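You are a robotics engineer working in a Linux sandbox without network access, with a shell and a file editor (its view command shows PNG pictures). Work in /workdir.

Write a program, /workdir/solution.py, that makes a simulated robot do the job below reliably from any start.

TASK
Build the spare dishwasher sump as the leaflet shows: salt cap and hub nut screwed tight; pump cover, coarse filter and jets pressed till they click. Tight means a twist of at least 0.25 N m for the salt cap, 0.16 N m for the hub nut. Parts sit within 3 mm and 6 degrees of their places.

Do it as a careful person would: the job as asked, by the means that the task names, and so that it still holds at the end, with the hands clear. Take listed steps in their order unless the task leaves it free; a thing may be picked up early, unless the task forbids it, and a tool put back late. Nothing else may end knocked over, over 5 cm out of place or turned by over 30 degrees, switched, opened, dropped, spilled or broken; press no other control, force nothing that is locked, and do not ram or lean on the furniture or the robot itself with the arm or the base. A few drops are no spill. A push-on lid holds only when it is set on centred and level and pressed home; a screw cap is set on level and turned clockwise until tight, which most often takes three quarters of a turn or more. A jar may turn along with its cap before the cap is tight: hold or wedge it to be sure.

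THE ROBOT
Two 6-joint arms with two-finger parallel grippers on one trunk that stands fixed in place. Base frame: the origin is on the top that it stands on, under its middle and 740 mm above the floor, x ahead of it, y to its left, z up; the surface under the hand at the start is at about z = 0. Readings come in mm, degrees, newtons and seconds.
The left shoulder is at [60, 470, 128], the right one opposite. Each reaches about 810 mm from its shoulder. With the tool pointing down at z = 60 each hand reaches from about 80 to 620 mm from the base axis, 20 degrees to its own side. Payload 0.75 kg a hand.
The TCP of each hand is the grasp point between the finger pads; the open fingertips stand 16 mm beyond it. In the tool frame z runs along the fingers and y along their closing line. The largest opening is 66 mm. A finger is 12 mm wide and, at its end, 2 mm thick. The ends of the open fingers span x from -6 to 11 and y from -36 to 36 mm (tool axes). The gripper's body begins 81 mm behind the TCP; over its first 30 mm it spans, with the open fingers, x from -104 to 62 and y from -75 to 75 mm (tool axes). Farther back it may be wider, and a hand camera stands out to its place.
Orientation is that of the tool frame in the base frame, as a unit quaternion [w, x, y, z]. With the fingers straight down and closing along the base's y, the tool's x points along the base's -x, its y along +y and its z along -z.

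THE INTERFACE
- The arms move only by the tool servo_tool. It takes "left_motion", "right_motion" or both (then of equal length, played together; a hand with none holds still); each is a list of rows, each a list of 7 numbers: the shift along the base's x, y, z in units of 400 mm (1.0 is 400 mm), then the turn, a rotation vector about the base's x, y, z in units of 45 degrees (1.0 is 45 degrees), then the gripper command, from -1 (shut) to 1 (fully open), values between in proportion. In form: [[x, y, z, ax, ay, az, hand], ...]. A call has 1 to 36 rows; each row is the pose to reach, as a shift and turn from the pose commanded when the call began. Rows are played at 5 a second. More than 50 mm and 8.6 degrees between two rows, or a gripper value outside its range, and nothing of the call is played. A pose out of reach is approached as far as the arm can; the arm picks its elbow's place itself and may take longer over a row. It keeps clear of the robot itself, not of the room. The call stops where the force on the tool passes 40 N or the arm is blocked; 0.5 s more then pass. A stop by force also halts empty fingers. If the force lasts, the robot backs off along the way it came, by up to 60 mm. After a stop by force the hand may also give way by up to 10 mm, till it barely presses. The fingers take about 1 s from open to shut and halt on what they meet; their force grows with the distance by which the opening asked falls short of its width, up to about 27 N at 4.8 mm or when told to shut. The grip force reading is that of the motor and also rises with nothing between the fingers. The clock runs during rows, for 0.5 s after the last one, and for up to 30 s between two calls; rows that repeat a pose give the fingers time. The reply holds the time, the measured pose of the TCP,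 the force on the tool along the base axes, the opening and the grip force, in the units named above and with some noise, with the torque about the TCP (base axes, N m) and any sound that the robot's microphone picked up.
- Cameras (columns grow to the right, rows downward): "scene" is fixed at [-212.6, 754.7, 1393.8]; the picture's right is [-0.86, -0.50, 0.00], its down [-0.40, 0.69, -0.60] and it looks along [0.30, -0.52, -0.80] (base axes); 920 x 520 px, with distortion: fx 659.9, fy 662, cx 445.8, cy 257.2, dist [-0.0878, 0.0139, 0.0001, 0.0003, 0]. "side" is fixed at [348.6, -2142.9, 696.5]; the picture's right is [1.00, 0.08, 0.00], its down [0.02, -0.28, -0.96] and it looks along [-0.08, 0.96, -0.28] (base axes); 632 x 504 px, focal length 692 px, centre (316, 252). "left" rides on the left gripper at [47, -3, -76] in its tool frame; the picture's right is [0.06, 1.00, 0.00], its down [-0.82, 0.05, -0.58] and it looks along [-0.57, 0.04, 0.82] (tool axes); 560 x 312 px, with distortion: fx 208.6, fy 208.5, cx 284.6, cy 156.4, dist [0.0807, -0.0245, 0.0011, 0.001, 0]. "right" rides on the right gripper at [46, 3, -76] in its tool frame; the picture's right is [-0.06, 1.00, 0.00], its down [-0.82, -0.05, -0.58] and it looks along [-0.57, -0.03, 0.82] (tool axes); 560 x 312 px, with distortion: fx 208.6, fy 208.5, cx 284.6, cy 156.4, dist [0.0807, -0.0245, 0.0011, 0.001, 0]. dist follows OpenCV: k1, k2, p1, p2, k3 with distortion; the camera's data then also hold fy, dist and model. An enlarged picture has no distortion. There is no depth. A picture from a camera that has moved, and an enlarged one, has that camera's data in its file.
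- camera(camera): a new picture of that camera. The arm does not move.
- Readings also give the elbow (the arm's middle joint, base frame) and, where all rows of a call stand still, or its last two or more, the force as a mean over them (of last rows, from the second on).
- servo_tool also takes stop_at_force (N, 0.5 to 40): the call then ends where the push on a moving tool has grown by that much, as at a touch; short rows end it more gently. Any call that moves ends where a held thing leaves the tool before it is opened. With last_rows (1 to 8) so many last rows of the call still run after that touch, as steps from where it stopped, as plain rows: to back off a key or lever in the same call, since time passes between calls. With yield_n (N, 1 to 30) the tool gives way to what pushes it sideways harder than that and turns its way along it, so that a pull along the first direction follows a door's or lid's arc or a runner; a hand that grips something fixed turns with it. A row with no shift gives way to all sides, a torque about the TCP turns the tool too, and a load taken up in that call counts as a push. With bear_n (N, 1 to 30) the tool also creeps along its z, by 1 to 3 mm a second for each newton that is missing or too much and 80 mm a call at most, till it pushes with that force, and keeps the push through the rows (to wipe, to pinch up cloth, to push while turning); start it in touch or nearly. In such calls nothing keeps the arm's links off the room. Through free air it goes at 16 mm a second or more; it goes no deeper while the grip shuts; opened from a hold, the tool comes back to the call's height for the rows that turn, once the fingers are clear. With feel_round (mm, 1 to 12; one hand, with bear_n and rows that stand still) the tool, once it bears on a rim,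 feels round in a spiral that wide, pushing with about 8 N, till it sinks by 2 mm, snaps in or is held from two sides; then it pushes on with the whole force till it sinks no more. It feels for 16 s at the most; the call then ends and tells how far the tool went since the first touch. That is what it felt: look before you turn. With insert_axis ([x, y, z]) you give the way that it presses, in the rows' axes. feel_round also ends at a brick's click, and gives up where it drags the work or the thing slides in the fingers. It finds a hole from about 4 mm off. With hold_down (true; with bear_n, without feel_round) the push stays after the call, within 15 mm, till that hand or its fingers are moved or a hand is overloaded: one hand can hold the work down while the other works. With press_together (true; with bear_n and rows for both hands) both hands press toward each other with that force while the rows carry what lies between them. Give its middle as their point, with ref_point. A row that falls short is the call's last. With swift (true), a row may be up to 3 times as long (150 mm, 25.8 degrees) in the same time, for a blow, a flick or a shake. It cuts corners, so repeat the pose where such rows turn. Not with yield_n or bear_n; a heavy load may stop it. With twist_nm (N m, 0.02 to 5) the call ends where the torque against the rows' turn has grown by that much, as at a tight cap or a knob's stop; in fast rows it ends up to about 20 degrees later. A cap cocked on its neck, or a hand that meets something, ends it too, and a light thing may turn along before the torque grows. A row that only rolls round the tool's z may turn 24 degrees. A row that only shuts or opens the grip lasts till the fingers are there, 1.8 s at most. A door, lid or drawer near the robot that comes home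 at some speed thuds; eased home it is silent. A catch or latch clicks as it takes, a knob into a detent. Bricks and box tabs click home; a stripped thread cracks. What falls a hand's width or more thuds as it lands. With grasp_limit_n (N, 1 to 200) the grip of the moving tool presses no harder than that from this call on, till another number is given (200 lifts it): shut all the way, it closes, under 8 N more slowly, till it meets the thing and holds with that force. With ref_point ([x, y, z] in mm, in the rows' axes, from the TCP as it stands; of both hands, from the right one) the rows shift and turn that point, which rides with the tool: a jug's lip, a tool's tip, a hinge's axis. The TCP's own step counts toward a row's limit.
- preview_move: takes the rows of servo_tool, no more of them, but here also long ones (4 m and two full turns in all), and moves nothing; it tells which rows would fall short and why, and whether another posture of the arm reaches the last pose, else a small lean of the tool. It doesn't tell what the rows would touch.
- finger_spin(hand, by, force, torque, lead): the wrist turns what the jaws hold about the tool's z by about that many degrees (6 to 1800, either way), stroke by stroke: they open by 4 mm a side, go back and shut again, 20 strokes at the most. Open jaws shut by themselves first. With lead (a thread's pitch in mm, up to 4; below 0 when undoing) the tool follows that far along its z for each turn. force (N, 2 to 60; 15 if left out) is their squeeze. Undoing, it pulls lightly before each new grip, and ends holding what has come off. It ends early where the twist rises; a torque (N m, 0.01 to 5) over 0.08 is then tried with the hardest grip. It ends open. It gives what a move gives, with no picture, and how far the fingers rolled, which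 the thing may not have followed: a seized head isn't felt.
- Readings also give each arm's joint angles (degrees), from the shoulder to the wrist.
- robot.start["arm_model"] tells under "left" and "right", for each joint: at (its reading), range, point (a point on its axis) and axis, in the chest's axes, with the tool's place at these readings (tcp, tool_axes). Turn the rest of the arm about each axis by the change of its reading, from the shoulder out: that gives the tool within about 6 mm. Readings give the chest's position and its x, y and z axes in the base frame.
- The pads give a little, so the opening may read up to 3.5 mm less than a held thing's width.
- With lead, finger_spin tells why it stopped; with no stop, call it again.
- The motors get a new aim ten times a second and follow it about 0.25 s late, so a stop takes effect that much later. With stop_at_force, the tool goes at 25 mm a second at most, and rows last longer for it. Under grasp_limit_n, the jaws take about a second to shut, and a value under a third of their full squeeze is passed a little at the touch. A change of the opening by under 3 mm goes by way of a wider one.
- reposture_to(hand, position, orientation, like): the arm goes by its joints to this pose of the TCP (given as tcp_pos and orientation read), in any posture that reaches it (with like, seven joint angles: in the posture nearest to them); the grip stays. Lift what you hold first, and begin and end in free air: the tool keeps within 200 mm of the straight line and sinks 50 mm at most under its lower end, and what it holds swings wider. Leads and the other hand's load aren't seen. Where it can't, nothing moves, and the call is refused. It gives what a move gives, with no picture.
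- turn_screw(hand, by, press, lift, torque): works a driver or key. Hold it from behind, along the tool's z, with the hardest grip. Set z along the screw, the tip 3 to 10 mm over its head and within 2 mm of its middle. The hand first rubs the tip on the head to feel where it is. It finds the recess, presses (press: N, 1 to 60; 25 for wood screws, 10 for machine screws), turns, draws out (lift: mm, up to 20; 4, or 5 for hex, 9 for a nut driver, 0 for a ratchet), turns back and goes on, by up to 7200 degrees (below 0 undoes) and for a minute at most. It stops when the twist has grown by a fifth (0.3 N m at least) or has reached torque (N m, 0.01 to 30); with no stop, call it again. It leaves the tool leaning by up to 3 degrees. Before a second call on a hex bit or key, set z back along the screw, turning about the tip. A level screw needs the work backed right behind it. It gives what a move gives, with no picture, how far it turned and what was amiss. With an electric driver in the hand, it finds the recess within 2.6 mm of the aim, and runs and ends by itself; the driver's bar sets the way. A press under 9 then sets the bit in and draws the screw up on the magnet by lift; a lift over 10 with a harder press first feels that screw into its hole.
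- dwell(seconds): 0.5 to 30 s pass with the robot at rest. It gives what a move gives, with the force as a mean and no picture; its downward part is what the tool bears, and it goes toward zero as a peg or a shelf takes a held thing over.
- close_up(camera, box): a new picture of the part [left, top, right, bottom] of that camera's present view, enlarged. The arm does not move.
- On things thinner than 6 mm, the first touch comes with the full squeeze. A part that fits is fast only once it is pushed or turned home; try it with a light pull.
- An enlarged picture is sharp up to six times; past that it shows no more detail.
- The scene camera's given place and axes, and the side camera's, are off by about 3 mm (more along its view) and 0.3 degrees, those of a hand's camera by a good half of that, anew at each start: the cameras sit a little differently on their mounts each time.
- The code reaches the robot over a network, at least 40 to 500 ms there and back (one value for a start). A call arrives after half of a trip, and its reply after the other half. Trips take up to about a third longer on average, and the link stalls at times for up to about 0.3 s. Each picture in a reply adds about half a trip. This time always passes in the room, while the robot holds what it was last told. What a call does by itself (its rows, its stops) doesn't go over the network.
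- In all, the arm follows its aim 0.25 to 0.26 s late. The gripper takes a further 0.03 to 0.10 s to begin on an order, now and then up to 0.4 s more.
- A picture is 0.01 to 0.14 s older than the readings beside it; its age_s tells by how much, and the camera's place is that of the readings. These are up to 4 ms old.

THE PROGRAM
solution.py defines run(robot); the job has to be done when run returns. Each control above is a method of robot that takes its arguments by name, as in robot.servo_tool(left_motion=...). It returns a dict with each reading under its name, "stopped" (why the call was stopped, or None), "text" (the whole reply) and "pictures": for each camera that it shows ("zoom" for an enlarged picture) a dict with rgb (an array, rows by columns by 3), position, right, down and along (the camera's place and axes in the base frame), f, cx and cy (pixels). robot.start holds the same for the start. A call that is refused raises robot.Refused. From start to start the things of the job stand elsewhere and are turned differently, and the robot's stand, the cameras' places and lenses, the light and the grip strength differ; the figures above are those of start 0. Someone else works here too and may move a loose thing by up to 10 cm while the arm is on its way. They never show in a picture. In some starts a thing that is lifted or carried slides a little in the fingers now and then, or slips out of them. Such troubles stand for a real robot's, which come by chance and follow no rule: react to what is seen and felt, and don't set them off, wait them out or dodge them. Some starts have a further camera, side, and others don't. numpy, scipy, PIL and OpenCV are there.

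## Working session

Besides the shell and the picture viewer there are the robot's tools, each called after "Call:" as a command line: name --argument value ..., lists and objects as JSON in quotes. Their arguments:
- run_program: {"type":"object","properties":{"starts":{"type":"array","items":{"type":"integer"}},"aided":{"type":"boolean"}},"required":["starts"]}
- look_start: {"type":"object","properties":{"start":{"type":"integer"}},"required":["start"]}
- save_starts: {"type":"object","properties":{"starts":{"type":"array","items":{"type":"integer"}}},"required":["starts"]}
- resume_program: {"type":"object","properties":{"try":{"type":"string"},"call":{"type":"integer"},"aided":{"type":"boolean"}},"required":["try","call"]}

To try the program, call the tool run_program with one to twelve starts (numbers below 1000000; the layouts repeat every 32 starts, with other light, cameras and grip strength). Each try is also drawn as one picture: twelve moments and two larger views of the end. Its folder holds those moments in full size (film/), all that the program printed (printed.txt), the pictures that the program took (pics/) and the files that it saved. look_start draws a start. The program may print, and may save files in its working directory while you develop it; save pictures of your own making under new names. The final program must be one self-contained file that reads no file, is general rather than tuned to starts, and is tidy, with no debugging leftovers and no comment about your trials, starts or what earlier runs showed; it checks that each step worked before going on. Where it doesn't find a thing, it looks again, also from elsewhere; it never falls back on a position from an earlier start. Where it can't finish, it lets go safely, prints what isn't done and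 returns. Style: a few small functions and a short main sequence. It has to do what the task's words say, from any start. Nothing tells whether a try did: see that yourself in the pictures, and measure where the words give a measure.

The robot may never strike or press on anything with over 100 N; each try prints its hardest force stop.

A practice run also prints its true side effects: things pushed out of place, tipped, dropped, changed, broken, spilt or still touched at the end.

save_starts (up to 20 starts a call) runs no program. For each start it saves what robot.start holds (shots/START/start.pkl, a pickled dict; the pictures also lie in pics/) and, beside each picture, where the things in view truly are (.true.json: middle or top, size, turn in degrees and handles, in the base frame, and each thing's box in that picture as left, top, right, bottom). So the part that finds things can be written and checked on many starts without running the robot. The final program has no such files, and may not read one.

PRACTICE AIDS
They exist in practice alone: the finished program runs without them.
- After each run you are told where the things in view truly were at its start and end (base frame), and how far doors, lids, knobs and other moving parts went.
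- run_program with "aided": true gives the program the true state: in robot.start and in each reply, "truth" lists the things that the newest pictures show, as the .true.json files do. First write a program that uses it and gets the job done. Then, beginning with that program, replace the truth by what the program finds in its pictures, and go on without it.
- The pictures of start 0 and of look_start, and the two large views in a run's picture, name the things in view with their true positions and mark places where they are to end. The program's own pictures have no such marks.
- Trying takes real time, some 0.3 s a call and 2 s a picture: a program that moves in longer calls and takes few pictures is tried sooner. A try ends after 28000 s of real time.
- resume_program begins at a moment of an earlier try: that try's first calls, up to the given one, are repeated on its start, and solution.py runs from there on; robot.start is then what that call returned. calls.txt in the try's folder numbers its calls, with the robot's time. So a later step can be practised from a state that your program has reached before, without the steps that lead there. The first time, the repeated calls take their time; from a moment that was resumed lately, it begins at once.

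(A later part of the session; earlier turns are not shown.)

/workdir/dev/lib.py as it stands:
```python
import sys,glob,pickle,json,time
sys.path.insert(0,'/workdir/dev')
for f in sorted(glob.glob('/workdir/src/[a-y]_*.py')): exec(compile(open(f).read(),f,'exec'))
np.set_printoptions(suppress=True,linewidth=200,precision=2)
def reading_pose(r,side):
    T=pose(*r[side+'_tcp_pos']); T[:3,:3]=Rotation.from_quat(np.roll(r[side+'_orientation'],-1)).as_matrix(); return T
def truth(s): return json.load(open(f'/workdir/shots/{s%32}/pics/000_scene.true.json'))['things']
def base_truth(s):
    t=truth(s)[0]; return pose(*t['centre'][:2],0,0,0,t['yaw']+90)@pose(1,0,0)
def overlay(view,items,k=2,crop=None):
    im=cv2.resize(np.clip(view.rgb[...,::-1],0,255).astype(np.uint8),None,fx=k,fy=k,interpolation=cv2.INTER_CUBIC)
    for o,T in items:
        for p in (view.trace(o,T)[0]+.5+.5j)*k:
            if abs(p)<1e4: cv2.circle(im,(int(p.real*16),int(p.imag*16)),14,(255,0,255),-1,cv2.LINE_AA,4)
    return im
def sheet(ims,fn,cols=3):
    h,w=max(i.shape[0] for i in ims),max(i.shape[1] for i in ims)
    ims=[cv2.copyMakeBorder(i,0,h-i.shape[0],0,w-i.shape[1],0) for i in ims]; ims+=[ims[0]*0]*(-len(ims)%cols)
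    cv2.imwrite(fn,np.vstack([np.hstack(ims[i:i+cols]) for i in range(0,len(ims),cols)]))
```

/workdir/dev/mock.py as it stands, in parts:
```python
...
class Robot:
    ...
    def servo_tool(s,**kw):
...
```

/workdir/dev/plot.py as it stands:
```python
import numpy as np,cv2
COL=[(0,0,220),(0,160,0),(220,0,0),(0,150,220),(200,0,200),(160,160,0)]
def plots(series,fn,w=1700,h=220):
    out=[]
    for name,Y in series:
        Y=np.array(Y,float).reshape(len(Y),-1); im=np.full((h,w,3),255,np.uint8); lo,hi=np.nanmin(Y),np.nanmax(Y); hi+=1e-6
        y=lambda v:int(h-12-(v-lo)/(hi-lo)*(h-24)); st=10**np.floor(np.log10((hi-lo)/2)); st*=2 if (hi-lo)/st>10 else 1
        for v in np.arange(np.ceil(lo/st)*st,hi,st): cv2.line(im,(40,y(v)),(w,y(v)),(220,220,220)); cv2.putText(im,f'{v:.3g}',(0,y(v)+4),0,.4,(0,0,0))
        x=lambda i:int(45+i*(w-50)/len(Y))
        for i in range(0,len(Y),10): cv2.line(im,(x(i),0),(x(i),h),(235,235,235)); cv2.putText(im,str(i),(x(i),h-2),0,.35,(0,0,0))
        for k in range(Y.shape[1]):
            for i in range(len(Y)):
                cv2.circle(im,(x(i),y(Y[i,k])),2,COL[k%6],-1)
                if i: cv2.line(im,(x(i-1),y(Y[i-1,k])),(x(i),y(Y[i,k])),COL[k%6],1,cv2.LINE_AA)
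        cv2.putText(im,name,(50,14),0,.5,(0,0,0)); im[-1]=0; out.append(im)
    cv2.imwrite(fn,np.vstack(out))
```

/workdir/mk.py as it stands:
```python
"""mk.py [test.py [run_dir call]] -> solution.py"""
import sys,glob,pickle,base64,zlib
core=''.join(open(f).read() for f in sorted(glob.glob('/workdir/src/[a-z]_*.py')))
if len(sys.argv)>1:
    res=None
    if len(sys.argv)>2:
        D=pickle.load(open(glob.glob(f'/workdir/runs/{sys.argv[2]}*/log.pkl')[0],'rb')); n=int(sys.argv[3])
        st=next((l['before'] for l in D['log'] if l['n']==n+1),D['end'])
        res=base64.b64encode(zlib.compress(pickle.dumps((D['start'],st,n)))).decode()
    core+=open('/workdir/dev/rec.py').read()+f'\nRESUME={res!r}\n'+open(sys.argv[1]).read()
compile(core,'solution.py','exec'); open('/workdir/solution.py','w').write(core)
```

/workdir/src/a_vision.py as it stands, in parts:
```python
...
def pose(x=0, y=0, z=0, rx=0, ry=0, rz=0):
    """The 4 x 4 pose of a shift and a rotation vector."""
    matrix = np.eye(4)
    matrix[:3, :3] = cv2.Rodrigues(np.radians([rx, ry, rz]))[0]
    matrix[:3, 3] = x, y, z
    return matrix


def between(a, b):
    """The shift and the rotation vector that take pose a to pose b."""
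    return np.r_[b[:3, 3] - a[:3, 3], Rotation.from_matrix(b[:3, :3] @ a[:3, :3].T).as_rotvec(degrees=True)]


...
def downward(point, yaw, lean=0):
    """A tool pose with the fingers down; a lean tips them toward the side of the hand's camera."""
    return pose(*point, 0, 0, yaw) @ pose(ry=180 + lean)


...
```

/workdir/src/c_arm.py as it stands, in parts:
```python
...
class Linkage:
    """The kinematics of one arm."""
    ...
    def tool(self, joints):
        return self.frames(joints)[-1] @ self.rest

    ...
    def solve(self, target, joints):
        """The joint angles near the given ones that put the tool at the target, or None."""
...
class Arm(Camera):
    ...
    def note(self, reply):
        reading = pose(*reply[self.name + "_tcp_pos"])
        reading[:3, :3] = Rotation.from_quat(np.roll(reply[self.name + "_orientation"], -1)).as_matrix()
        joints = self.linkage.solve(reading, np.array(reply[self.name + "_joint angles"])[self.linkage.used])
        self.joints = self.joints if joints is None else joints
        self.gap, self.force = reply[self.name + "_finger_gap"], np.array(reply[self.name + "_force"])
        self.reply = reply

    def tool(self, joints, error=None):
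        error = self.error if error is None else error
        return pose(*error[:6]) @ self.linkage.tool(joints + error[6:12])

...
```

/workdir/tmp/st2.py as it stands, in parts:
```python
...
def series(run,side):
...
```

View /workdir/tmp/a.png

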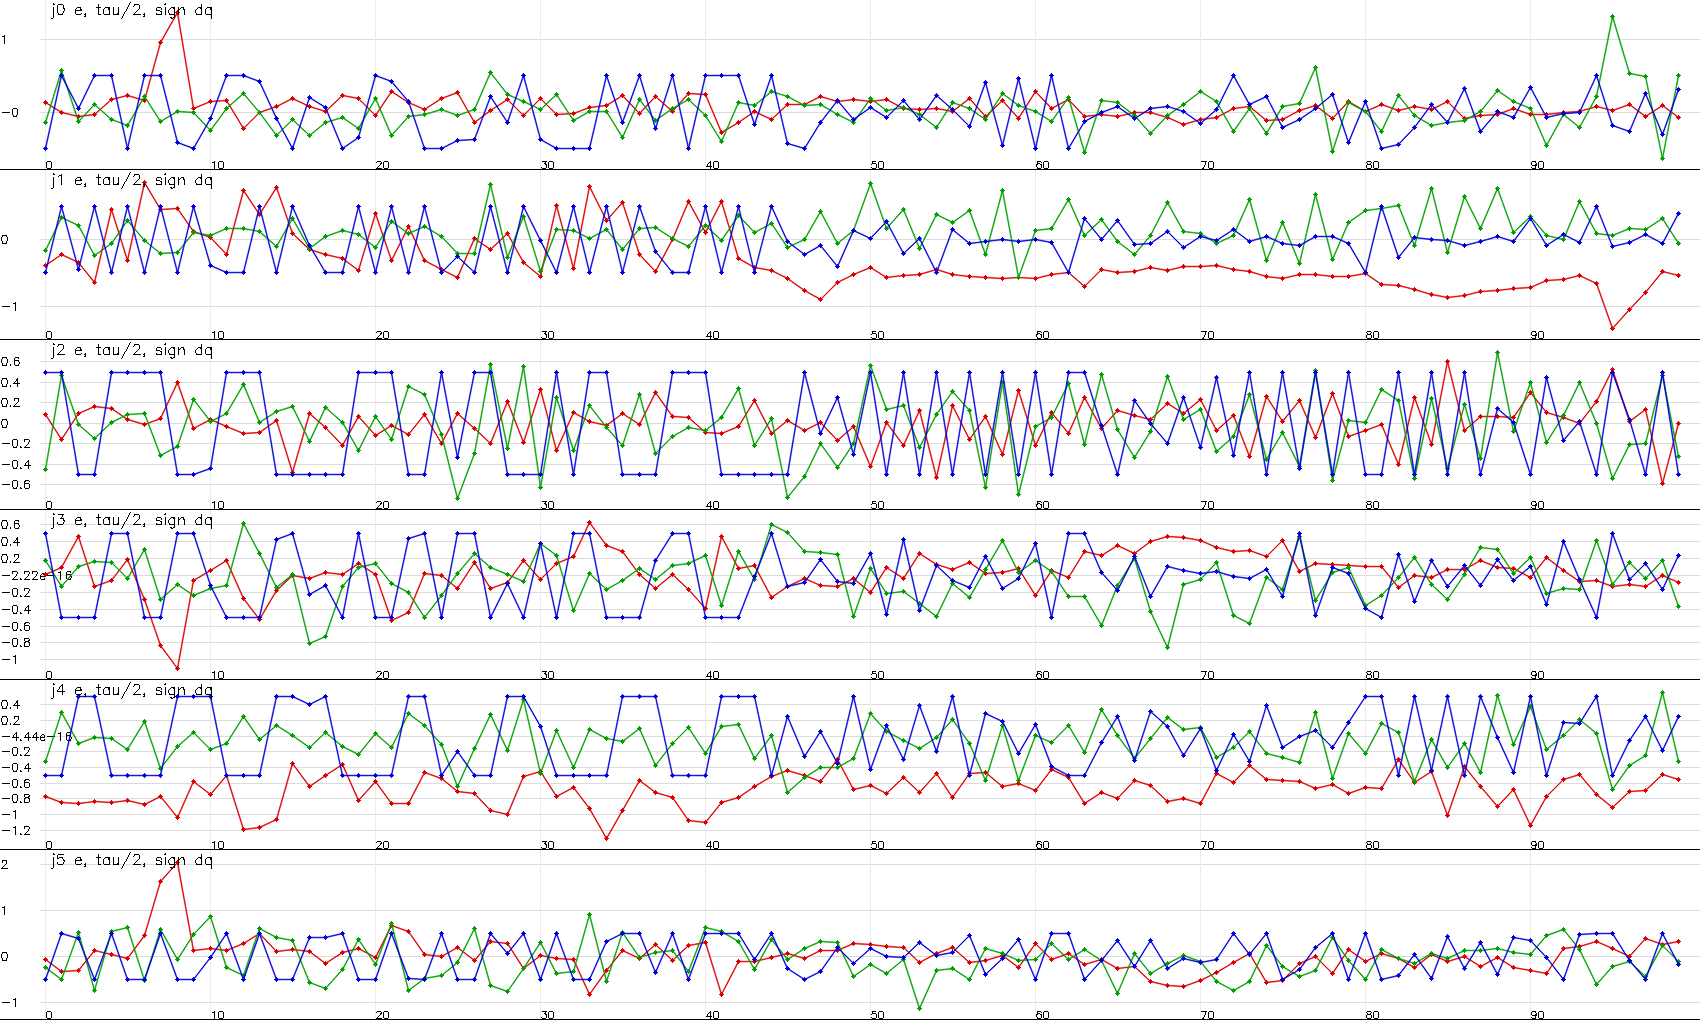

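```bash
cd /workdir && cat > tmp/st4.py <<'E'
import sys; sys.path.insert(0,'/workdir/tmp')
from st2 import *
from scipy.optimize import least_squares
def sim(S,j,p,idx):
    F,T,tau,b=p[:4]; out=[]
    for i in idx:
        s,pr=S[i],S[i-1]; q=pr['q'][j]; R=np.r_[pr['rows'][-1,j],s['rows'][:,j]]; dur=s['t']-pr['t']; n=len(R)-1
        t0=dur-(0.2*n+0.5); dt=0.02
        ts=np.arange(0,dur,dt); c=np.interp(ts-t0-0.1,0.2*np.arange(n+1),R)
        for ci in c:
            u=ci-q-b; q+=dt*(np.sign(u)*max(abs(u)-F,0)/T+np.clip(u,-F,F)/tau)
        out.append(q-s['q'][j])
    return np.array(out)
S=series('012_start12','right'); idx=[i for i,s in enumerate(S) if s['settle'] and S[i-1]['settle'] and s['n']==S[i-1]['n']+1]
print(len(idx)); ser=[]
for j in range(6):
    r=least_squares(lambda p:sim(S,j,p,idx),[.3,.15,8,np.mean([S[i]['rows'][-1,j]-S[i]['q'][j] for i in idx])],bounds=([0,.03,.5,-2],[2,2,100,2]),diff_step=1e-2,max_nfev=25)
    print(j,r.x,np.std(r.fun)); ser.append((f'j{j} resid, dq',np.c_[r.fun,[S[i]['q'][j]-S[i-1]['q'][j] for i in idx]]))
plots(ser,'tmp/a.png',h=170)
E
python tmp/st4.py; cat runs/009_start12/printed.txt | head -20; ls tests tmp | head -80
```

```text
107
0 [0.17 0.07 3.54 0.08] 0.08858576421611492
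1 [  0.73   1.62 100.    -1.13] 0.15795602484069415
2 [ 0.39  0.03 71.72  0.2 ] 0.3353147443576401
3 [0.05 1.99 1.18 0.03] 0.1651461493855441
4 [ 0.22  0.12  3.31 -0.67] 0.22787598531023198
5 [0.16 2.   1.47 0.09] 0.25702760162306665
tests:
shapes.py

tmp:
V.pkl
V2.pkl
a.png
b.png
c1.py
c2.py
c3.pkl
c3.py
c4.py
cams.pkl
col.py
exp1.py
f1.py
f2.py
g1.py
g2.py
g3.py
head.py
k1.py
k2.py
k3.py
lay.py
m0.png
m1.png
m2.png
m3.png
mock
o1.py
o2.py
p1.py
s1.py
st1.py
st2.py
st3.py
st4.py
```

View /workdir/tmp/a.png

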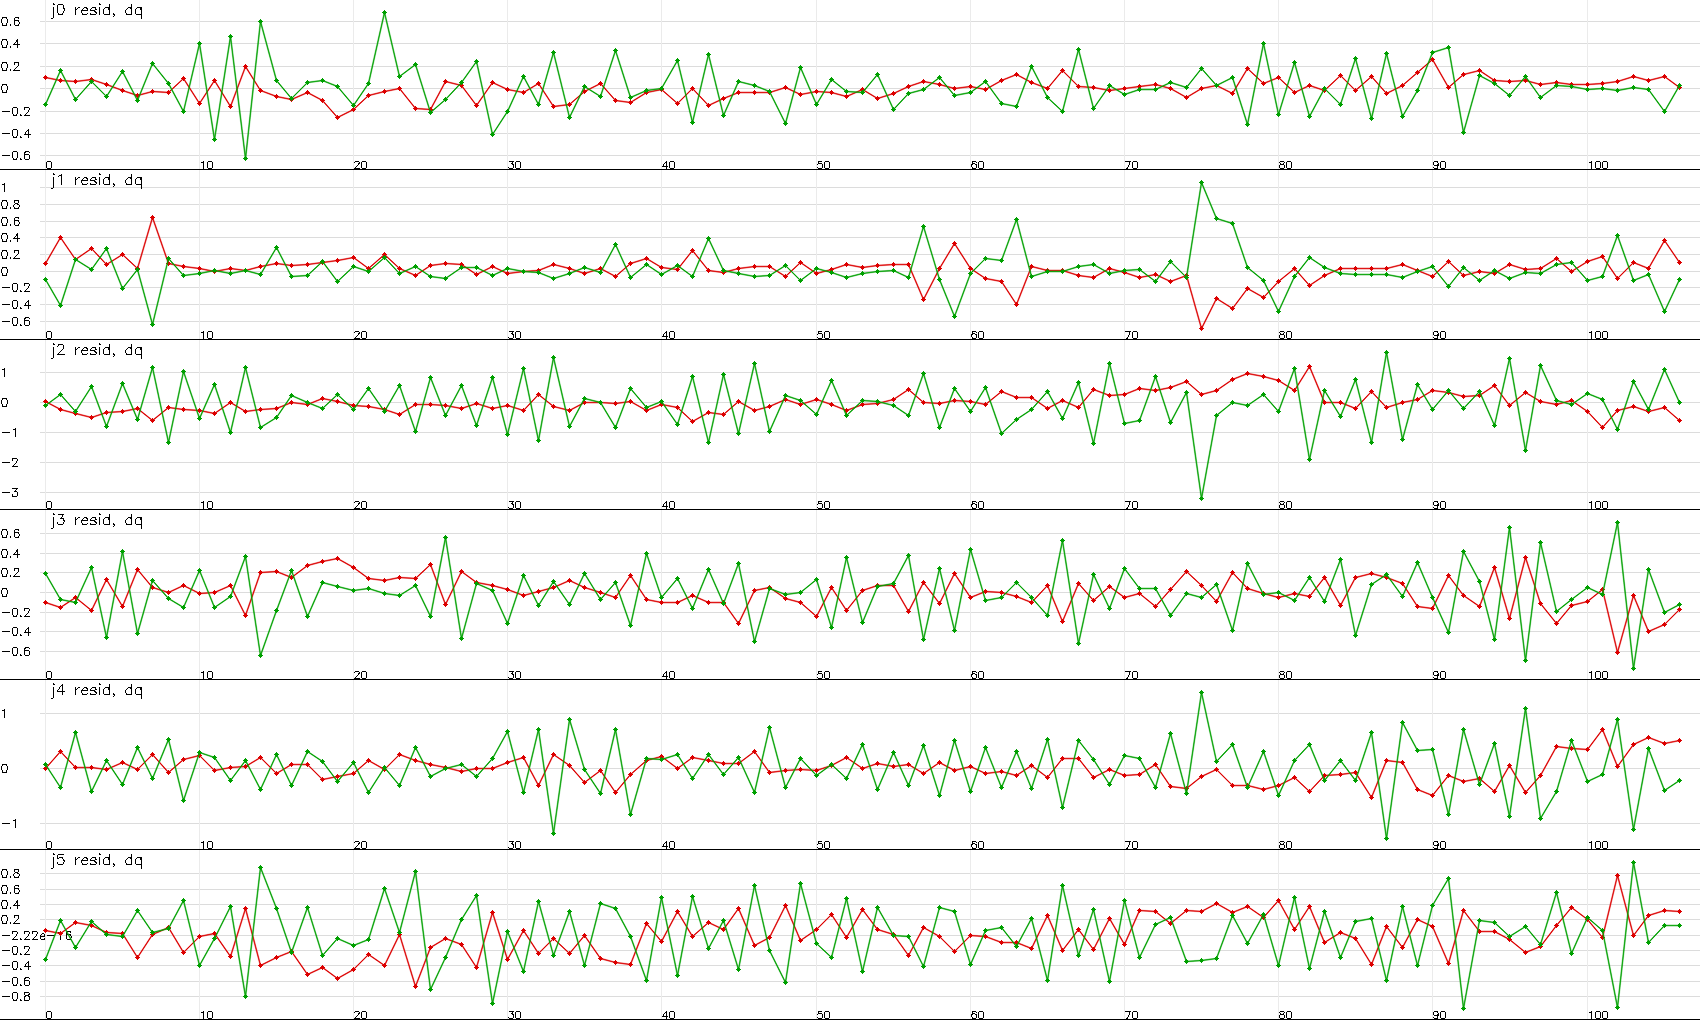

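```bash
cd /workdir && cat > tmp/st5.py <<'E'
import sys; sys.path.insert(0,'/workdir/tmp')
from st2 import *
D=pickle.load(open('runs/012_start12/log.pkl','rb'))
R=[l['r'] for l in D['log'] if l['name']=='servo_tool' and 100<l['n']<240]
for k in('left_tcp_pos','left_orientation','left_joint angles','left_force','left_torque','left_elbow','left_finger_gap','chest position'):
    A=np.array([r[k] for r in R]); print(k,np.std(np.diff(A,axis=0),axis=0)/1.414*(114.6 if 'ori' in k else 1))
for r in R[20:32]: print(r['left_tcp_pos'],r['left_orientation'],r['left_joint angles'],r['chest position'])
E
python tmp/st5.py; cat runs/012_start12/pics/$(ls runs/012_start12/pics | grep right.json | sed -n 3p)
```

```text
left_tcp_pos [0. 0. 0.]
left_orientation [0. 0. 0. 0.]
left_joint angles [0. 0. 0. 0. 0. 0. 0.]
left_force [0.53 0.51 0.47]
left_torque [0.02 0.02 0.02]
left_elbow [0. 0. 0.]
left_finger_gap 0.0
chest position [0. 0. 0.]
[288.2, 423.4, 269.9] [0.0, 0.0, 1.0, 0.003] [11.8, -23.3, 0.0, 105.2, -0.3, 98.2, 11.7] [-0.1, -0.2, 128.0]
[288.2, 423.4, 269.9] [0.0, 0.0, 1.0, 0.003] [11.8, -23.3, 0.0, 105.2, -0.3, 98.2, 11.7] [-0.1, -0.2, 128.0]
[288.2, 423.4, 269.9] [0.0, 0.0, 1.0, 0.003] [11.8, -23.3, 0.0, 105.2, -0.3, 98.2, 11.7] [-0.1, -0.2, 128.0]
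[288.2, 423.4, 269.9] [0.0, 0.0, 1.0, 0.003] [11.8, -23.3, 0.0, 105.2, -0.3, 98.2, 11.7] [-0.1, -0.2, 128.0]
[288.2, 423.4, 269.9] [0.0, 0.0, 1.0, 0.003] [11.8, -23.3, 0.0, 105.2, -0.3, 98.2, 11.7] [-0.1, -0.2, 128.0]
[288.2, 423.4, 269.9] [0.0, 0.0, 1.0, 0.003] [11.8, -23.3, 0.0, 105.2, -0.3, 98.2, 11.7] [-0.1, -0.2, 128.0]
[288.2, 423.4, 269.9] [0.0, 0.0, 1.0, 0.003] [11.8, -23.3, 0.0, 105.2, -0.3, 98.2, 11.7] [-0.1, -0.2, 128.0]
[288.2, 423.4, 269.9] [0.0, 0.0, 1.0, 0.003] [11.8, -23.3, 0.0, 105.2, -0.3, 98.2, 11.7] [-0.1, -0.2, 128.0]
[288.2, 423.4, 269.9] [0.0, 0.0, 1.0, 0.003] [11.8, -23.3, 0.0, 105.2, -0.3, 98.2, 11.7] [-0.1, -0.2, 128.0]
[288.2, 423.4, 269.9] [0.0, 0.0, 1.0, 0.003] [11.8, -23.3, 0.0, 105.2, -0.3, 98.2, 11.7] [-0.1, -0.2, 128.0]
[288.2, 423.4, 269.9] [0.0, 0.0, 1.0, 0.003] [11.8, -23.3, 0.0, 105.2, -0.3, 98.2, 11.7] [-0.1, -0.2, 128.0]
[288.2, 423.4, 269.9] [0.0, 0.0, 1.0, 0.003] [11.8, -23.3, 0.0, 105.2, -0.3, 98.2, 11.7] [-0.1, -0.2, 128.0]
{"position": [368.5, -146.5, 273.0], "right": [-0.8653, -0.4994, 0.0432], "down": [-0.3834, 0.7148, 0.5848], "along": [-0.3229, 0.4895, -0.8101], "f": 208.6, "cx": 284.6, "cy": 156.4, "fy": 208.5, "dist": [0.0807, -0.0245, 0.0011, 0.001, 0], "model": "radial", "age_s": 0.122}
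```

```bash
cd /workdir && cat > tmp/st6.py <<'E'
import sys; sys.path.insert(0,'/workdir/tmp')
from st2 import *
D=pickle.load(open('runs/009_start12/log.pkl','rb')); print(type(D), (D.keys() if isinstance(D,dict) else len(D)))
E
python tmp/st6.py; cat tmp/f1.py tmp/f2.py | head -60; cat tmp/exp1.py | head -50; sed -n '1,3p;100,104p' runs/009_start12/calls.txt | cut -c1-250
```

```text
<class 'tuple'> 2
import sys,json; sys.path.insert(0,'dev')
from ba import *; from kin import *
from collections import defaultdict
D=defaultdict(list)
for s in range(32):
    for c in('left','scene','side'):
        for t in json.load(open(f'shots/{s}/pics/000_{c}.true.json'))['things']: D[t['name']].append(t['centre']+t['size'])
for k,v in D.items():
    v=np.array(v)
    if v[:,1].mean()>240 or len(v)<20: print(k,len(v),v.min(0),v.max(0))
# finger edges: fit shared geometry, per-picture mount shift
def toolview(p,r,side):
    R=R_of(r[side+'_orientation']); v=view(p,np.array(r[side+'_tcp_pos']),R); v['gap']=r[side+'_finger_gap']; return v
G=dict(z=16,xn=5,xf=-5,sf=.38,sn=.38,ty=.42,t0=2,dy=0,lean=0)
def fing(g,gap):
    g=type('G',(),g);E=[]
    for k in(1,-1):
        y=k*(gap/2+g.dy)
        E+=[line([g.xn,y,g.z],[g.xf,y,g.z],k,10),line([g.xf,y,g.z],[g.xf-g.sf*45,y+k*g.lean*45,g.z-45],k,30),line([g.xn+g.sn*45,y+k*(g.t0+g.ty*45),g.z-45],[g.xn,y+k*g.t0,g.z],k,30)]
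    return [np.concatenate(a) for a in zip(*E)]
S,L=pickle.load(open('runs/010_start12/log.pkl','rb'))
V=[toolview(L[i]['pic'],L[i]['r'],'right') for i in (5,6,7,8,9,10)]
for v,(a,b) in zip(V[1::2],(((108,91),(461,70)),((168,87),(399,73)),((239,84),(329,77)))):
    for a,b in[(a,b)]:
        d=[v['cam'].ray(np.array(p,float))@R_of(L[5]['r']['right_orientation']) for p in(a,b)]
        t=least_squares(lambda t:d[1]*t[1]-d[0]*t[0]-[0,v['gap'],0],[100,100]).x; print('near tip',v['pos']+d[0]*t[0],v['pos']+d[1]*t[1])
v=V[1]; d=[v['cam'].ray(np.array(p,float))@R_of(L[5]['r']['right_orientation']) for p in((121,135),(454,115),(66,311),(530,311),(0,150),(559,112))]
t=least_squares(lambda t:d[1]*t[1]-d[0]*t[0]-[0,v['gap'],0],[100,100]).x; y0=(v['pos']+d[0]*t[0])[1];print('far tip',v['pos']+d[0]*t[0],v['pos']+d[1]*t[1])
print('far edge',[v['pos']+dd*(y-v['pos'][1])/dd[1] for dd,y in((d[2],y0),(d[3],y0+v['gap']))],v['pos'])
import sys; sys.path.insert(0,'dev')
from lib import *
from scipy.optimize import least_squares
G=np.array([15.7,-1.7,.21,7.8,0,0,.25,1.5,.42,0.])
def fe(g,gap):
    E=[]
    for k in(1,-1):
        y=k*(gap/2+g[4])
        E+=[line((g[3],y,g[0]),(g[1],y,g[0]),k,8),line((g[1],y,g[0]),(g[1]-g[2]*40,y+k*g[5]*40,g[0]-40),k,24),line((g[3]+g[6]*22,y+k*(g[7]+g[8]*22),g[0]-22),(g[3],y+k*g[7],g[0]),k,14)]
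    return np.vstack(E)
V=[]
for s in range(32):
    S=pickle.load(open(f'shots/{s}/start.pkl','rb'))
    for side in('left','right'):
        v=View(S['pictures'][side]); V.append(dict(v=v,m=inv(reading_pose(S,side))@v.pose,gap=66,side=side))
sd=np.array([2,2,2,.2,.2,.2])
for it in range(4):
    for w in V:
        pl=lambda z:inv(pose(*(sd*z))@w['m']); o=fe(G,66)
        w['z'],_,w['sc']=fit(w['v'],lambda z:o,pl,6); px,n=w['v'].trace(o,pl(w['z'])); off,f=w['v'].edges_near(px,n,o[:,6],max(2,6-2*it)); w.update(q=px+n*off,n=n,f=f)
    def res(x):
        g=G+np.r_[x[:9],0]*[1,1,.1,1,0,0,0,1,.1,0]; o=fe(g,66)
        return np.concatenate([np.r_[((w['v'].project(carry(inv(pose(*(sd*z))@w['m']),o[:,:3]))-w['q'])*w['n'].conj()).real*w['f']/.5,z] for w,z in zip(V,x[9:].reshape(-1,6))]+[x[:9]*.1])
    from scipy.sparse import block_diag,hstack,vstack
    n=len(o)+6; sp=vstack([hstack([np.ones((64*n,9)),block_diag([np.ones((n,6))]*64)]),__import__("scipy").sparse.csr_matrix(np.eye(9,393))])
    r=least_squares(res,np.r_[np.zeros(9),np.ravel([w['z'] for w in V])],jac_sparsity=sp,loss='soft_l1',max_nfev=30)
    G=G+np.r_[r.x[:9],0]*[1,1,.1,1,0,0,0,1,.1,0]; Z=r.x[9:].reshape(-1,6)*sd
    print(G.round(3).tolist(),np.median(abs(r.fun)),Z[::2].mean(0),Z[1::2].mean(0),Z.std(0),np.percentile([w['sc'] for w in V],[0,10,50]))
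for i in (24,25,2,3): print(Z[i])
sheet([overlay(w['v'],[(fe(G,66),inv(pose(*z)@w['m']))],3)[150:800,400:1300] for w,z in list(zip(V,Z))[24:28]],'tmp/a.png',2)
import numpy as np, cv2, pickle
from scipy.spatial.transform import Rotation as Rot
def R_of(q): return Rot.from_quat([q[1],q[2],q[3],q[0]]).as_matrix()
def down(yaw): return Rot.from_euler('z',yaw,degrees=True).as_matrix()@np.diag([-1.,1,-1])
class Arm:
    def __init__(s,robot,side):
        s.robot,s.side=robot,side; s.r=robot.start
        s.p=np.array(s.r[side+'_tcp_pos']); s.R=R_of(s.r[side+'_orientation']); s.g=1
    def go(s,p,R,g=None,step=35,hold=1):
        if g is not None: s.g=g
        d=np.array(p,float)-s.p; w=Rot.from_matrix(R@s.R.T).as_rotvec(degrees=True)
        n=int(max(1,np.ceil(np.linalg.norm(d)/step),np.ceil(np.linalg.norm(w)/7)))
        rows=[list(d*k/n/400)+list(w*k/n/45)+[s.g] for k in list(range(1,n+1))+[n]*hold]
        s.r=s.robot.servo_tool(**{s.side+'_motion':rows}); s.p=np.array(p,float); s.R=R
        if s.r['stopped']: print(s.r['text'][:300])
def run(robot):
    s=robot.start; log=[]
    def rec(a,pic=True):
        r=dict(a.r); r['pictures']=robot.camera(camera=a.side)['pictures']
        log.append(dict(side=a.side,cp=a.p,cR=a.R,r={k:v for k,v in r.items() if k not in('text',)}))
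        print(a.side,a.p,np.round(np.array(r[a.side+'_tcp_pos'])-a.p,1),np.round(Rot.from_matrix(R_of(r[a.side+'_orientation'])@a.R.T).as_rotvec(degrees=True),2),r[a.side+'_force'])
    a=Arm(robot,'right'); rec(a)
    for p,y in (([300,-200,240],0),([330,-90,230],0),([330,-90,200],0),([330,-90,230],0),([350,-90,230],0),([330,-90,230],0),([330,-70,230],0),([330,-90,230],0),([330,-90,230],45),([330,-90,230],90),([330,-150,200],90),([300,-170,120],60),([300,-170,80],60),([300,-170,120],60),([200,-100,120],20),([180,-250,140],50),([300,-300,100],70),([300,-300,60],70),([400,-350,100],90),([300,-400,200],70),([250,-200,200],-20),([300,-350,280],0)):
        a.go(p,down(y)); rec(a)
    b=Arm(robot,'left')
    for p,y in (([330,300,260],0),([300,150,230],-60),([300,0,200],-60),([330,0,130],-60),([330,0,160],-60),([330,0,160],0),([200,100,150],-40),([400,150,150],-90),([330,300,260],-60)):
        b.go(p,down(y)); rec(b)
    pickle.dump((s,log),open('log.pkl','wb'))
1 2.8 s servo_tool
2 5.5 s dwell
3 8.3 s dwell
100 99.2 s servo_tool
101 100.1 s servo_tool
102 101.0 s servo_tool
103 102.0 s servo_tool
104 102.9 s servo_tool
```

```bash
cd /workdir && cat > tests/plant.py <<'E'
def test(b):
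    a=b.arms[0]; L=a.linkage; C=[downward(L.tool(a.joints)[:3,3],0)]; OUT=[]; rng=np.random.default_rng(1)
    def send(path,tag):
        rows=[[*between(C[0],L.tool(q))/[400,400,400,45,45,45],1] for q in path]
        a.note(b.robot.servo_tool(right_motion=np.array(rows).tolist())); C[0]=L.tool(path[-1])
        OUT.append((tag,np.array(path),a.joints.copy(),a.reply['clock']))
    def dwell(t,qc,tag):
        a.note(b.robot.dwell(seconds=t)); OUT.append((tag,np.array([qc]),a.joints.copy(),a.reply['clock']))
    q0=a.joints
    for k,(p,yaw) in enumerate((((330,-120,230),40),((400,-180,180),-30))):
        qc=L.solve(downward(p,yaw),q0); send(list(np.linspace(q0,qc,21)[1:]),f'{k}go')
        for i in range(4): dwell(10,qc,f'{k}dwell')
        # dither trials
        for name,amp,hold in (('dA',np.array([.5,1.3,1.,.6,.7,.6]),1),('dB',np.array([.35,1.,.8,.45,.5,.45]),2)):
            for i in range(8):
                qc=L.solve(downward(np.add(p,rng.normal(size=3)*3),yaw),qc); n=32//hold
                send([qc+amp*(-1)**m*(1-m/n) for m in range(n) for _ in range(hold)]+[qc],f'{k}{name}')
        # plain steps with long hold
        for i in range(6):
            qc=L.solve(downward(np.add(p,rng.normal(size=3)*3),yaw),qc); send([qc]*3,f'{k}step'); dwell(30,qc,f'{k}stepdwell')
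        # slow descent
        for i in range(30):
            qc=L.solve(pose(0,0,-1)@L.tool(qc),qc); send([qc],f'{k}desc')
        # one joint at a time
        for i in range(24):
            qc=qc+np.array([.04,0,0,0,0,0])*(1 if i<12 else -1); send([qc],f'{k}j0')
        q0=qc
    pickle.dump(OUT,open('out.pkl','wb'))
E
python mk.py tests/plant.py
```

```text
(no output)
```

Call:
run_program --starts '[12]'

```text
start 12: the program ran to its end; ended at 817 s after 174 calls; force stops 0; side effects: none; picture: runs/013_start12/film.png
truly, at the start (base frame, mm): sump base middle [347.0, -94.0, 66.0], turned -94.0 degrees; pump impeller middle [129.0, -240.0, 14.0], turned -123.0 degrees; fine filter middle [218.0, 147.0, 25.0], turned -122.0 degrees; flat sieve middle [340.0, 209.0, 8.0], turned -71.0 degrees; salt seal middle [438.0, -329.0, 4.0], turned -96.0 degrees; thrust ring middle [308.0, -289.0, 5.0], turned -83.0 degrees; spray arm middle [203.0, -104.0, 12.0], turned -90.0 degrees; hub washer middle [366.0, -292.0, 4.0], turned -88.0 degrees; pump cover middle [209.0, -357.0, 14.0], turned -75.0 degrees; coarse filter middle [202.0, 236.0, 32.0], turned -73.0 degrees; salt cap middle [531.0, -373.0, 10.0], turned -79.0 degrees; hub nut middle [379.0, 109.0, 10.0], turned -98.0 degrees; blue jet middle [230.0, -283.0, 8.0], turned -99.0 degrees; blue jet middle [269.0, -412.0, 8.0], turned -68.0 degrees; blue jet middle [416.0, -272.0, 8.0], turned -106.0 degrees; blue jet middle [454.0, -411.0, 8.0], turned -61.0 degrees
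truly, at the end (base frame, mm): sump base middle [347.0, -94.0, 66.0], turned -94.0 degrees; pump impeller middle [129.0, -240.0, 14.0], turned -123.0 degrees; fine filter middle [218.0, 147.0, 25.0], turned -122.0 degrees; flat sieve middle [340.0, 209.0, 8.0], turned -71.0 degrees; salt seal middle [438.0, -329.0, 4.0], turned -96.0 degrees; thrust ring middle [308.0, -289.0, 5.0], turned -83.0 degrees; spray arm middle [203.0, -104.0, 12.0], turned -90.0 degrees; hub washer middle [366.0, -292.0, 4.0], turned -88.0 degrees; pump cover middle [209.0, -357.0, 14.0], turned -75.0 degrees; coarse filter middle [202.0, 236.0, 32.0], turned -73.0 degrees; salt cap middle [531.0, -373.0, 10.0], turned -79.0 degrees; hub nut middle [379.0, 109.0, 10.0], turned -98.0 degrees; blue jet middle [230.0, -283.0, 8.0], turned -99.0 degrees; blue jet middle [269.0, -412.0, 8.0], turned -68.0 degrees; blue jet middle [416.0, -272.0, 8.0], turned -106.0 degrees; blue jet middle [454.0, -411.0, 8.0], turned -61.0 degrees
calls 174 cpu 1
```

```bash
cd /workdir && cat > tmp/st7.py <<'E'
import sys; sys.path.insert(0,'/workdir/dev')
from lib import *
from plot import plots
O=pickle.load(open(glob.glob('runs/013*/out.pkl')[0],'rb'))
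E=np.array([o[1][-1]-o[2] for o in O])
i=0
for tag,g in itertools.groupby(O,key=lambda o:o[0][:4]):
    n=len(list(g)); print(i,tag,E[i:i+n].mean(0),E[i:i+n].std(0)); i+=n
plots([(f'j{j} e=cmd-q',E[:,j]) for j in range(6)],'tmp/a.png',h=170)
E
python tmp/st7.py
```

```text
0 0go [ 0.21 -0.16 -0.4  -0.16 -0.55  0.33] [0. 0. 0. 0. 0. 0.]
1 0dwe [ 0.15 -0.36 -0.04 -0.08 -0.37  0.27] [0.01 0.08 0.09 0.   0.03 0.01]
5 0dA [ 0.05 -1.06  0.36  0.07 -0.76 -0.1 ] [0.06 0.13 0.07 0.09 0.12 0.16]
13 0dB [ 0.03 -1.07  0.46 -0.05 -0.76 -0.08] [0.06 0.1  0.2  0.07 0.14 0.19]
21 0ste [ 0.17 -0.82  0.3  -0.09 -0.69  0.23] [0.06 0.35 0.42 0.07 0.3  0.13]
33 0des [ 0.11 -1.13  0.9  -0.08 -1.01  0.1 ] [0.03 0.05 0.2  0.03 0.13 0.04]
63 0j0 [ 0.11 -1.02  0.62 -0.05 -0.89  0.04] [0.14 0.03 0.1  0.02 0.1  0.08]
87 1go [-0.15 -0.26  0.57  0.23 -0.85  0.04] [0. 0. 0. 0. 0. 0.]
88 1dwe [-0.07 -0.55  0.35  0.22 -0.83  0.1 ] [0.02 0.05 0.11 0.01 0.09 0.03]
92 1dA [ 0.02 -1.    0.28  0.02 -0.69  0.01] [0.04 0.17 0.18 0.07 0.17 0.11]
100 1dB [ 0.06 -0.9   0.25  0.01 -0.68  0.03] [0.03 0.12 0.15 0.09 0.11 0.09]
108 1ste [ 0.08 -0.87  0.18 -0.16 -0.68  0.1 ] [0.06 0.34 0.25 0.07 0.11 0.15]
120 1des [ 0.06 -0.57  0.65 -0.18 -0.91  0.01] [0.02 0.17 0.12 0.03 0.09 0.07]
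150 1j0 [ 0.1  -0.38  0.33 -0.08 -0.72  0.07] [0.16 0.04 0.14 0.09 0.13 0.05]
```

View /workdir/tmp/a.png

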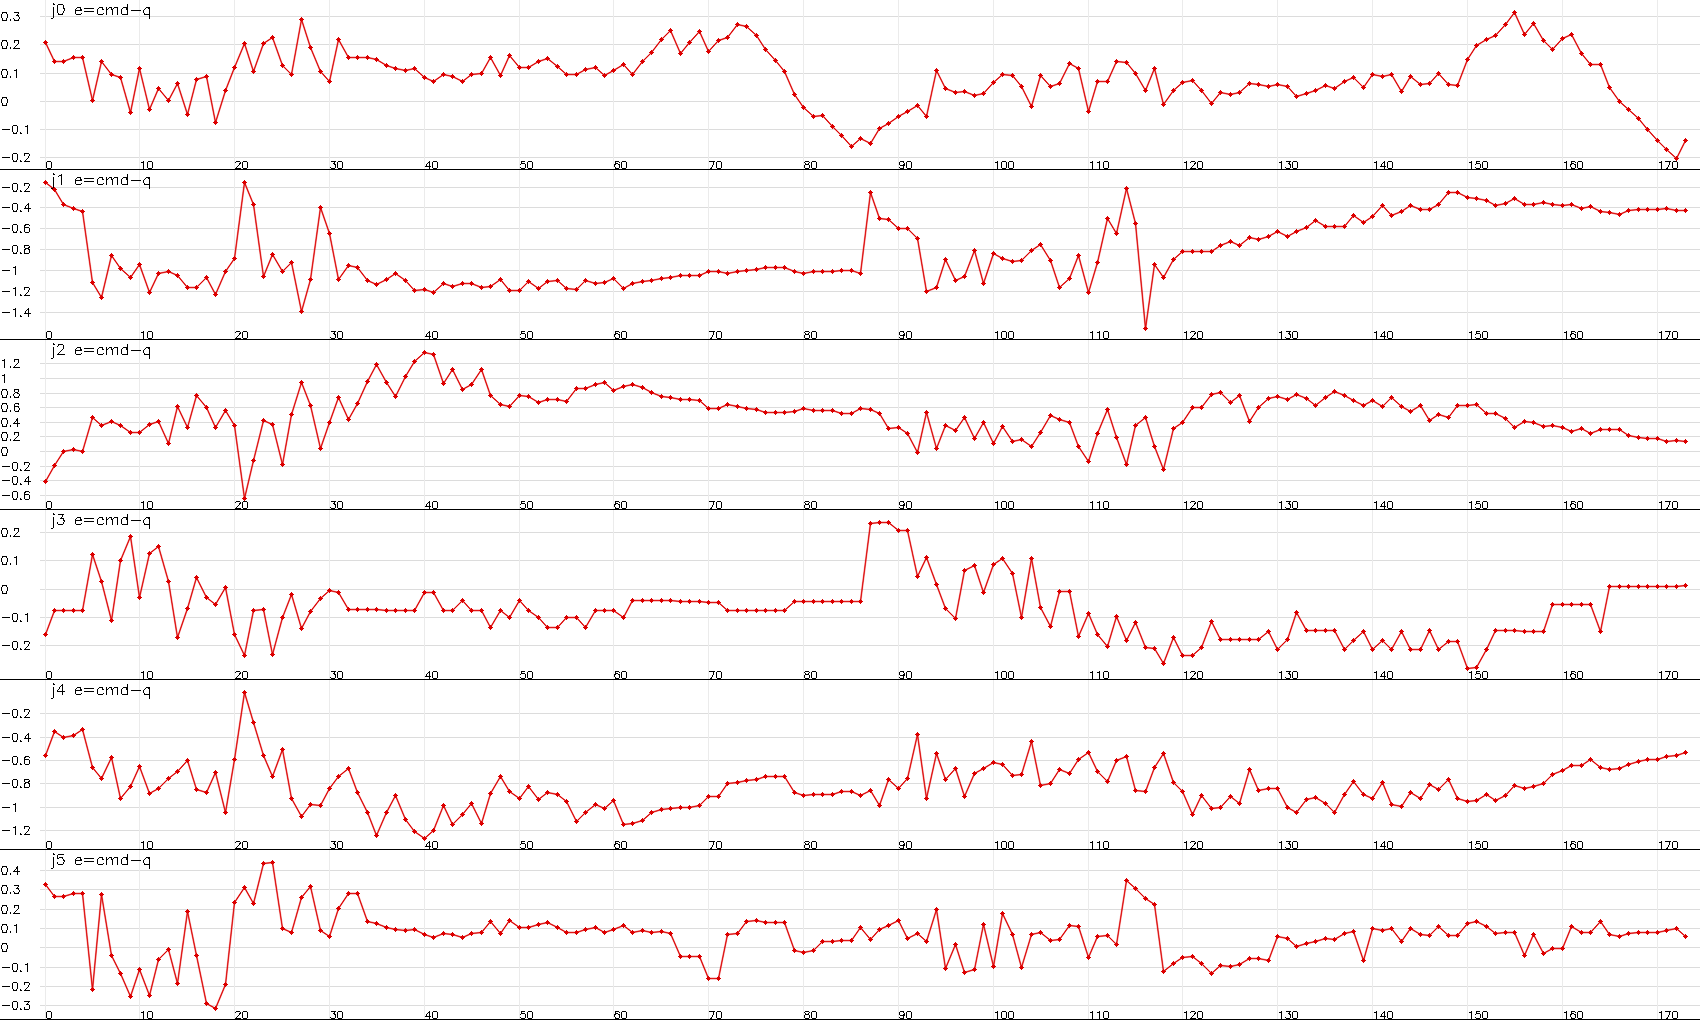

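```bash
cd /workdir && cat > tmp/st8.py <<'E'
import sys; sys.path.insert(0,'/workdir/dev')
from lib import *
from plot import plots
O=pickle.load(open(glob.glob('runs/013*/out.pkl')[0],'rb')); D=pickle.load(open(glob.glob('runs/013*/log.pkl')[0],'rb')); L=Linkage(D['start'],'right')
E=np.array([between(L.tool(o[1][-1]),L.tool(o[2])) for o in O]); Q=np.array([o[2] for o in O])
i=0
for tag,g in itertools.groupby(O,key=lambda o:o[0][:4]):
    n=len(list(g)); print(i,tag,E[i:i+n].mean(0),E[i:i+n].std(0)); i+=n
J=np.array([l['r']['right_joint angles'] for l in D['log']])[:,L.used]
for i in range(33,63): print(i,O[i][1][-1]-O[i-1][1][-1],Q[i]-Q[i-1],J[i]-Q[i])
plots([(f'{j} cart',E[:,j]) for j in range(6)],'tmp/a.png',h=170)
E
python tmp/st8.py
```

```text
0 0go [-0.9  -2.9  -3.3  -0.78  0.81  0.13] [0. 0. 0. 0. 0. 0.]
1 0dwe [ 0.22 -1.15 -2.95 -0.56  0.53  0.13] [0.27 0.27 0.23 0.   0.   0.  ]
5 0dA [ 0.66 -0.21 -6.26 -1.2   0.83 -0.16] [0.36 0.46 0.97 0.21 0.1  0.12]
13 0dB [ 0.4   0.38 -5.83 -1.05  0.88 -0.1 ] [0.54 0.59 1.15 0.18 0.09 0.2 ]
21 0ste [ 0.71 -0.67 -4.79 -0.91  0.82  0.08] [0.99 0.76 1.5  0.21 0.17 0.1 ]
33 0des [ 1.1   0.45 -3.98 -0.94  0.82 -0.01] [0.24 0.3  0.94 0.08 0.08 0.03]
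63 0j0 [ 0.71 -0.15 -4.58 -1.    0.82 -0.07] [0.94 0.54 0.26 0.07 0.03 0.16]
87 1go [-0.7  -0.1   1.   -0.52  0.26  0.2 ] [0. 0. 0. 0. 0. 0.]
88 1dwe [-0.65 -0.9  -2.42 -0.84  0.64  0.18] [0.05 0.16 0.86 0.04 0.07 0.05]
92 1dA [-0.23 -0.52 -6.34 -0.93  1.07 -0.01] [0.26 0.41 1.11 0.13 0.13 0.11]
100 1dB [-0.16 -0.79 -5.66 -0.86  1.   -0.03] [0.47 0.49 0.79 0.09 0.12 0.09]
108 1ste [-0.7  -0.66 -5.82 -0.77  1.15  0.02] [0.69 0.58 2.84 0.24 0.29 0.12]
120 1des [-0.23  0.05 -1.05 -0.4   0.74 -0.06] [0.28 0.28 1.27 0.12 0.15 0.05]
150 1j0 [-0.4  -0.99 -1.27 -0.44  0.64 -0.04] [0.73 0.76 1.01 0.1  0.04 0.18]
33 [-0.   -0.02  0.22  0.   -0.2  -0.  ] [0. 0. 0. 0. 0. 0.] [ 0.   -0.03 -0.01  0.02  0.13  0.07]
34 [-0.   -0.02  0.22  0.   -0.2  -0.  ] [-0.    0.1  -0.08  0.   -0.03  0.15] [ 0.   -0.13  0.17  0.02 -0.15 -0.07]
35 [-0.   -0.02  0.22  0.   -0.2  -0.  ] [ 0.01  0.02 -0.    0.   -0.01  0.01] [-0.01 -0.15  0.17  0.02 -0.14 -0.08]
36 [-0.   -0.02  0.22  0.   -0.2  -0.  ] [ 0.02 -0.06  0.46  0.   -0.4   0.02] [-0.03 -0.09  0.11  0.02 -0.04 -0.  ]
37 [-0.   -0.02  0.22  0.   -0.2  -0.  ] [ 0.01 -0.07  0.42  0.   -0.34  0.01] [-0.04 -0.01 -0.    0.02  0.   -0.01]
38 [-0.   -0.02  0.22  0.   -0.2  -0.  ] [ 0.01  0.05 -0.05  0.    0.    0.01] [-0.04 -0.06  0.15  0.02 -0.1  -0.02]
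39 [-0.   -0.02  0.22  0.   -0.2  -0.  ] [-0.01  0.08  0.01 -0.   -0.09 -0.01] [-0.04 -0.14  0.23  0.02 -0.21 -0.01]
40 [-0.   -0.02  0.22  0.   -0.2  -0.  ] [ 0.03 -0.03  0.08 -0.06 -0.15  0.03] [-0.07 -0.11  0.25  0.08 -0.16 -0.04]
41 [-0.   -0.02  0.21  0.   -0.2  -0.  ] [ 0.02  0.01  0.25  0.   -0.26  0.02] [-0.08 -0.13  0.21  0.08 -0.1  -0.05]
42 [-0.   -0.01  0.21  0.   -0.2  -0.  ] [-0.03 -0.1   0.61  0.06 -0.41 -0.02] [-0.06 -0.02  0.09  0.02  0.01 -0.03]
43 [-0.   -0.01  0.21  0.   -0.2  -0.  ] [ 0.01  0.01  0.02  0.   -0.03  0.01] [-0.07 -0.04  0.08  0.02 -0.05 -0.04]
44 [-0.   -0.01  0.21  0.   -0.2  -0.  ] [ 0.02 -0.05  0.49 -0.03 -0.29  0.01] [-0.08  0.01 -0.02  0.05 -0.07 -0.06]
45 [-0.   -0.01  0.21  0.   -0.2  -0.  ] [-0.03 -0.01  0.14  0.03 -0.29 -0.02] [-0.06  0.01  0.04  0.02  0.03 -0.03]
46 [-0.   -0.01  0.21  0.   -0.2  -0.  ] [-0.    0.03 -0.   -0.   -0.02 -0.  ] [-0.06 -0.02  0.15  0.02 -0.05 -0.03]
47 [-0.   -0.01  0.21  0.   -0.2  -0.  ] [-0.06 -0.02  0.57  0.06 -0.45 -0.06] [ 0.    0.01  0.08 -0.04  0.1   0.03]
48 [-0.   -0.01  0.21  0.   -0.2  -0.  ] [ 0.06 -0.07  0.32 -0.06 -0.34  0.06] [-0.06  0.08 -0.04  0.02  0.14 -0.03]
49 [-0.   -0.01  0.2   0.   -0.2  -0.  ] [-0.07  0.09  0.24  0.03 -0.07 -0.07] [ 0.01 -0.11  0.12 -0.01 -0.09  0.03]
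50 [-0.   -0.01  0.2   0.   -0.2  -0.  ] [ 0.04 -0.01  0.05 -0.06 -0.14  0.04] [-0.03 -0.1   0.07  0.05 -0.05 -0.  ]
51 [-0.   -0.01  0.2   0.   -0.19 -0.  ] [ 0.   -0.09  0.22  0.03 -0.29  0.  ] [-0.03 -0.01  0.05  0.02  0.04 -0.  ]
52 [-0.   -0.01  0.2   0.   -0.19 -0.  ] [-0.02  0.06  0.28  0.03 -0.08 -0.02] [-0.01 -0.07  0.07 -0.01 -0.07  0.02]
53 [-0.   -0.01  0.2   0.   -0.19 -0.  ] [-0.01 -0.07  0.16  0.03 -0.25 -0.01] [-0.    0.01  0.   -0.04  0.08  0.02]
54 [-0.   -0.01  0.2   0.   -0.19 -0.  ] [ 0.03 -0.01  0.19  0.   -0.18  0.03] [-0.03  0.02  0.01 -0.04 -0.04 -0.  ]
55 [-0.   -0.    0.2   0.   -0.19 -0.  ] [ 0.03  0.07  0.22 -0.03 -0.13  0.03] [-0.06 -0.05  0.09 -0.01 -0.11 -0.03]
56 [-0.   -0.    0.2   0.   -0.19 -0.  ] [ 0.   -0.    0.02  0.   -0.02 -0.  ] [-0.06 -0.05  0.17 -0.01 -0.09 -0.03]
57 [-0.   -0.    0.2   0.   -0.19 -0.  ] [-0.02 -0.09  0.21  0.03 -0.28 -0.02] [-0.04  0.04  0.06 -0.04 -0.01 -0.01]
58 [-0.   -0.    0.19  0.   -0.19 -0.  ] [-0.01  0.03  0.13 -0.06 -0.25 -0.01] [-0.03  0.01  0.03  0.02  0.04 -0.  ]
59 [-0.   -0.    0.19  0.   -0.19 -0.  ] [ 0.03 -0.01  0.17  0.   -0.16  0.03] [-0.06 -0.08  0.06  0.02 -0.   -0.03]
60 [-0.   -0.    0.19  0.   -0.19 -0.  ] [-0.02 -0.03  0.3  -0.   -0.26 -0.02] [-0.05 -0.04 -0.03  0.02  0.06 -0.01]
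61 [-0.   -0.    0.19  0.   -0.19 -0.  ] [-0.02  0.1   0.15  0.03  0.01 -0.02] [-0.02 -0.14  0.22 -0.01 -0.15  0.01]
62 [-0.    0.    0.19  0.   -0.19 -0.  ] [ 0.04 -0.05  0.15 -0.06 -0.2   0.04] [-0.06 -0.09  0.16  0.05 -0.05 -0.03]
```

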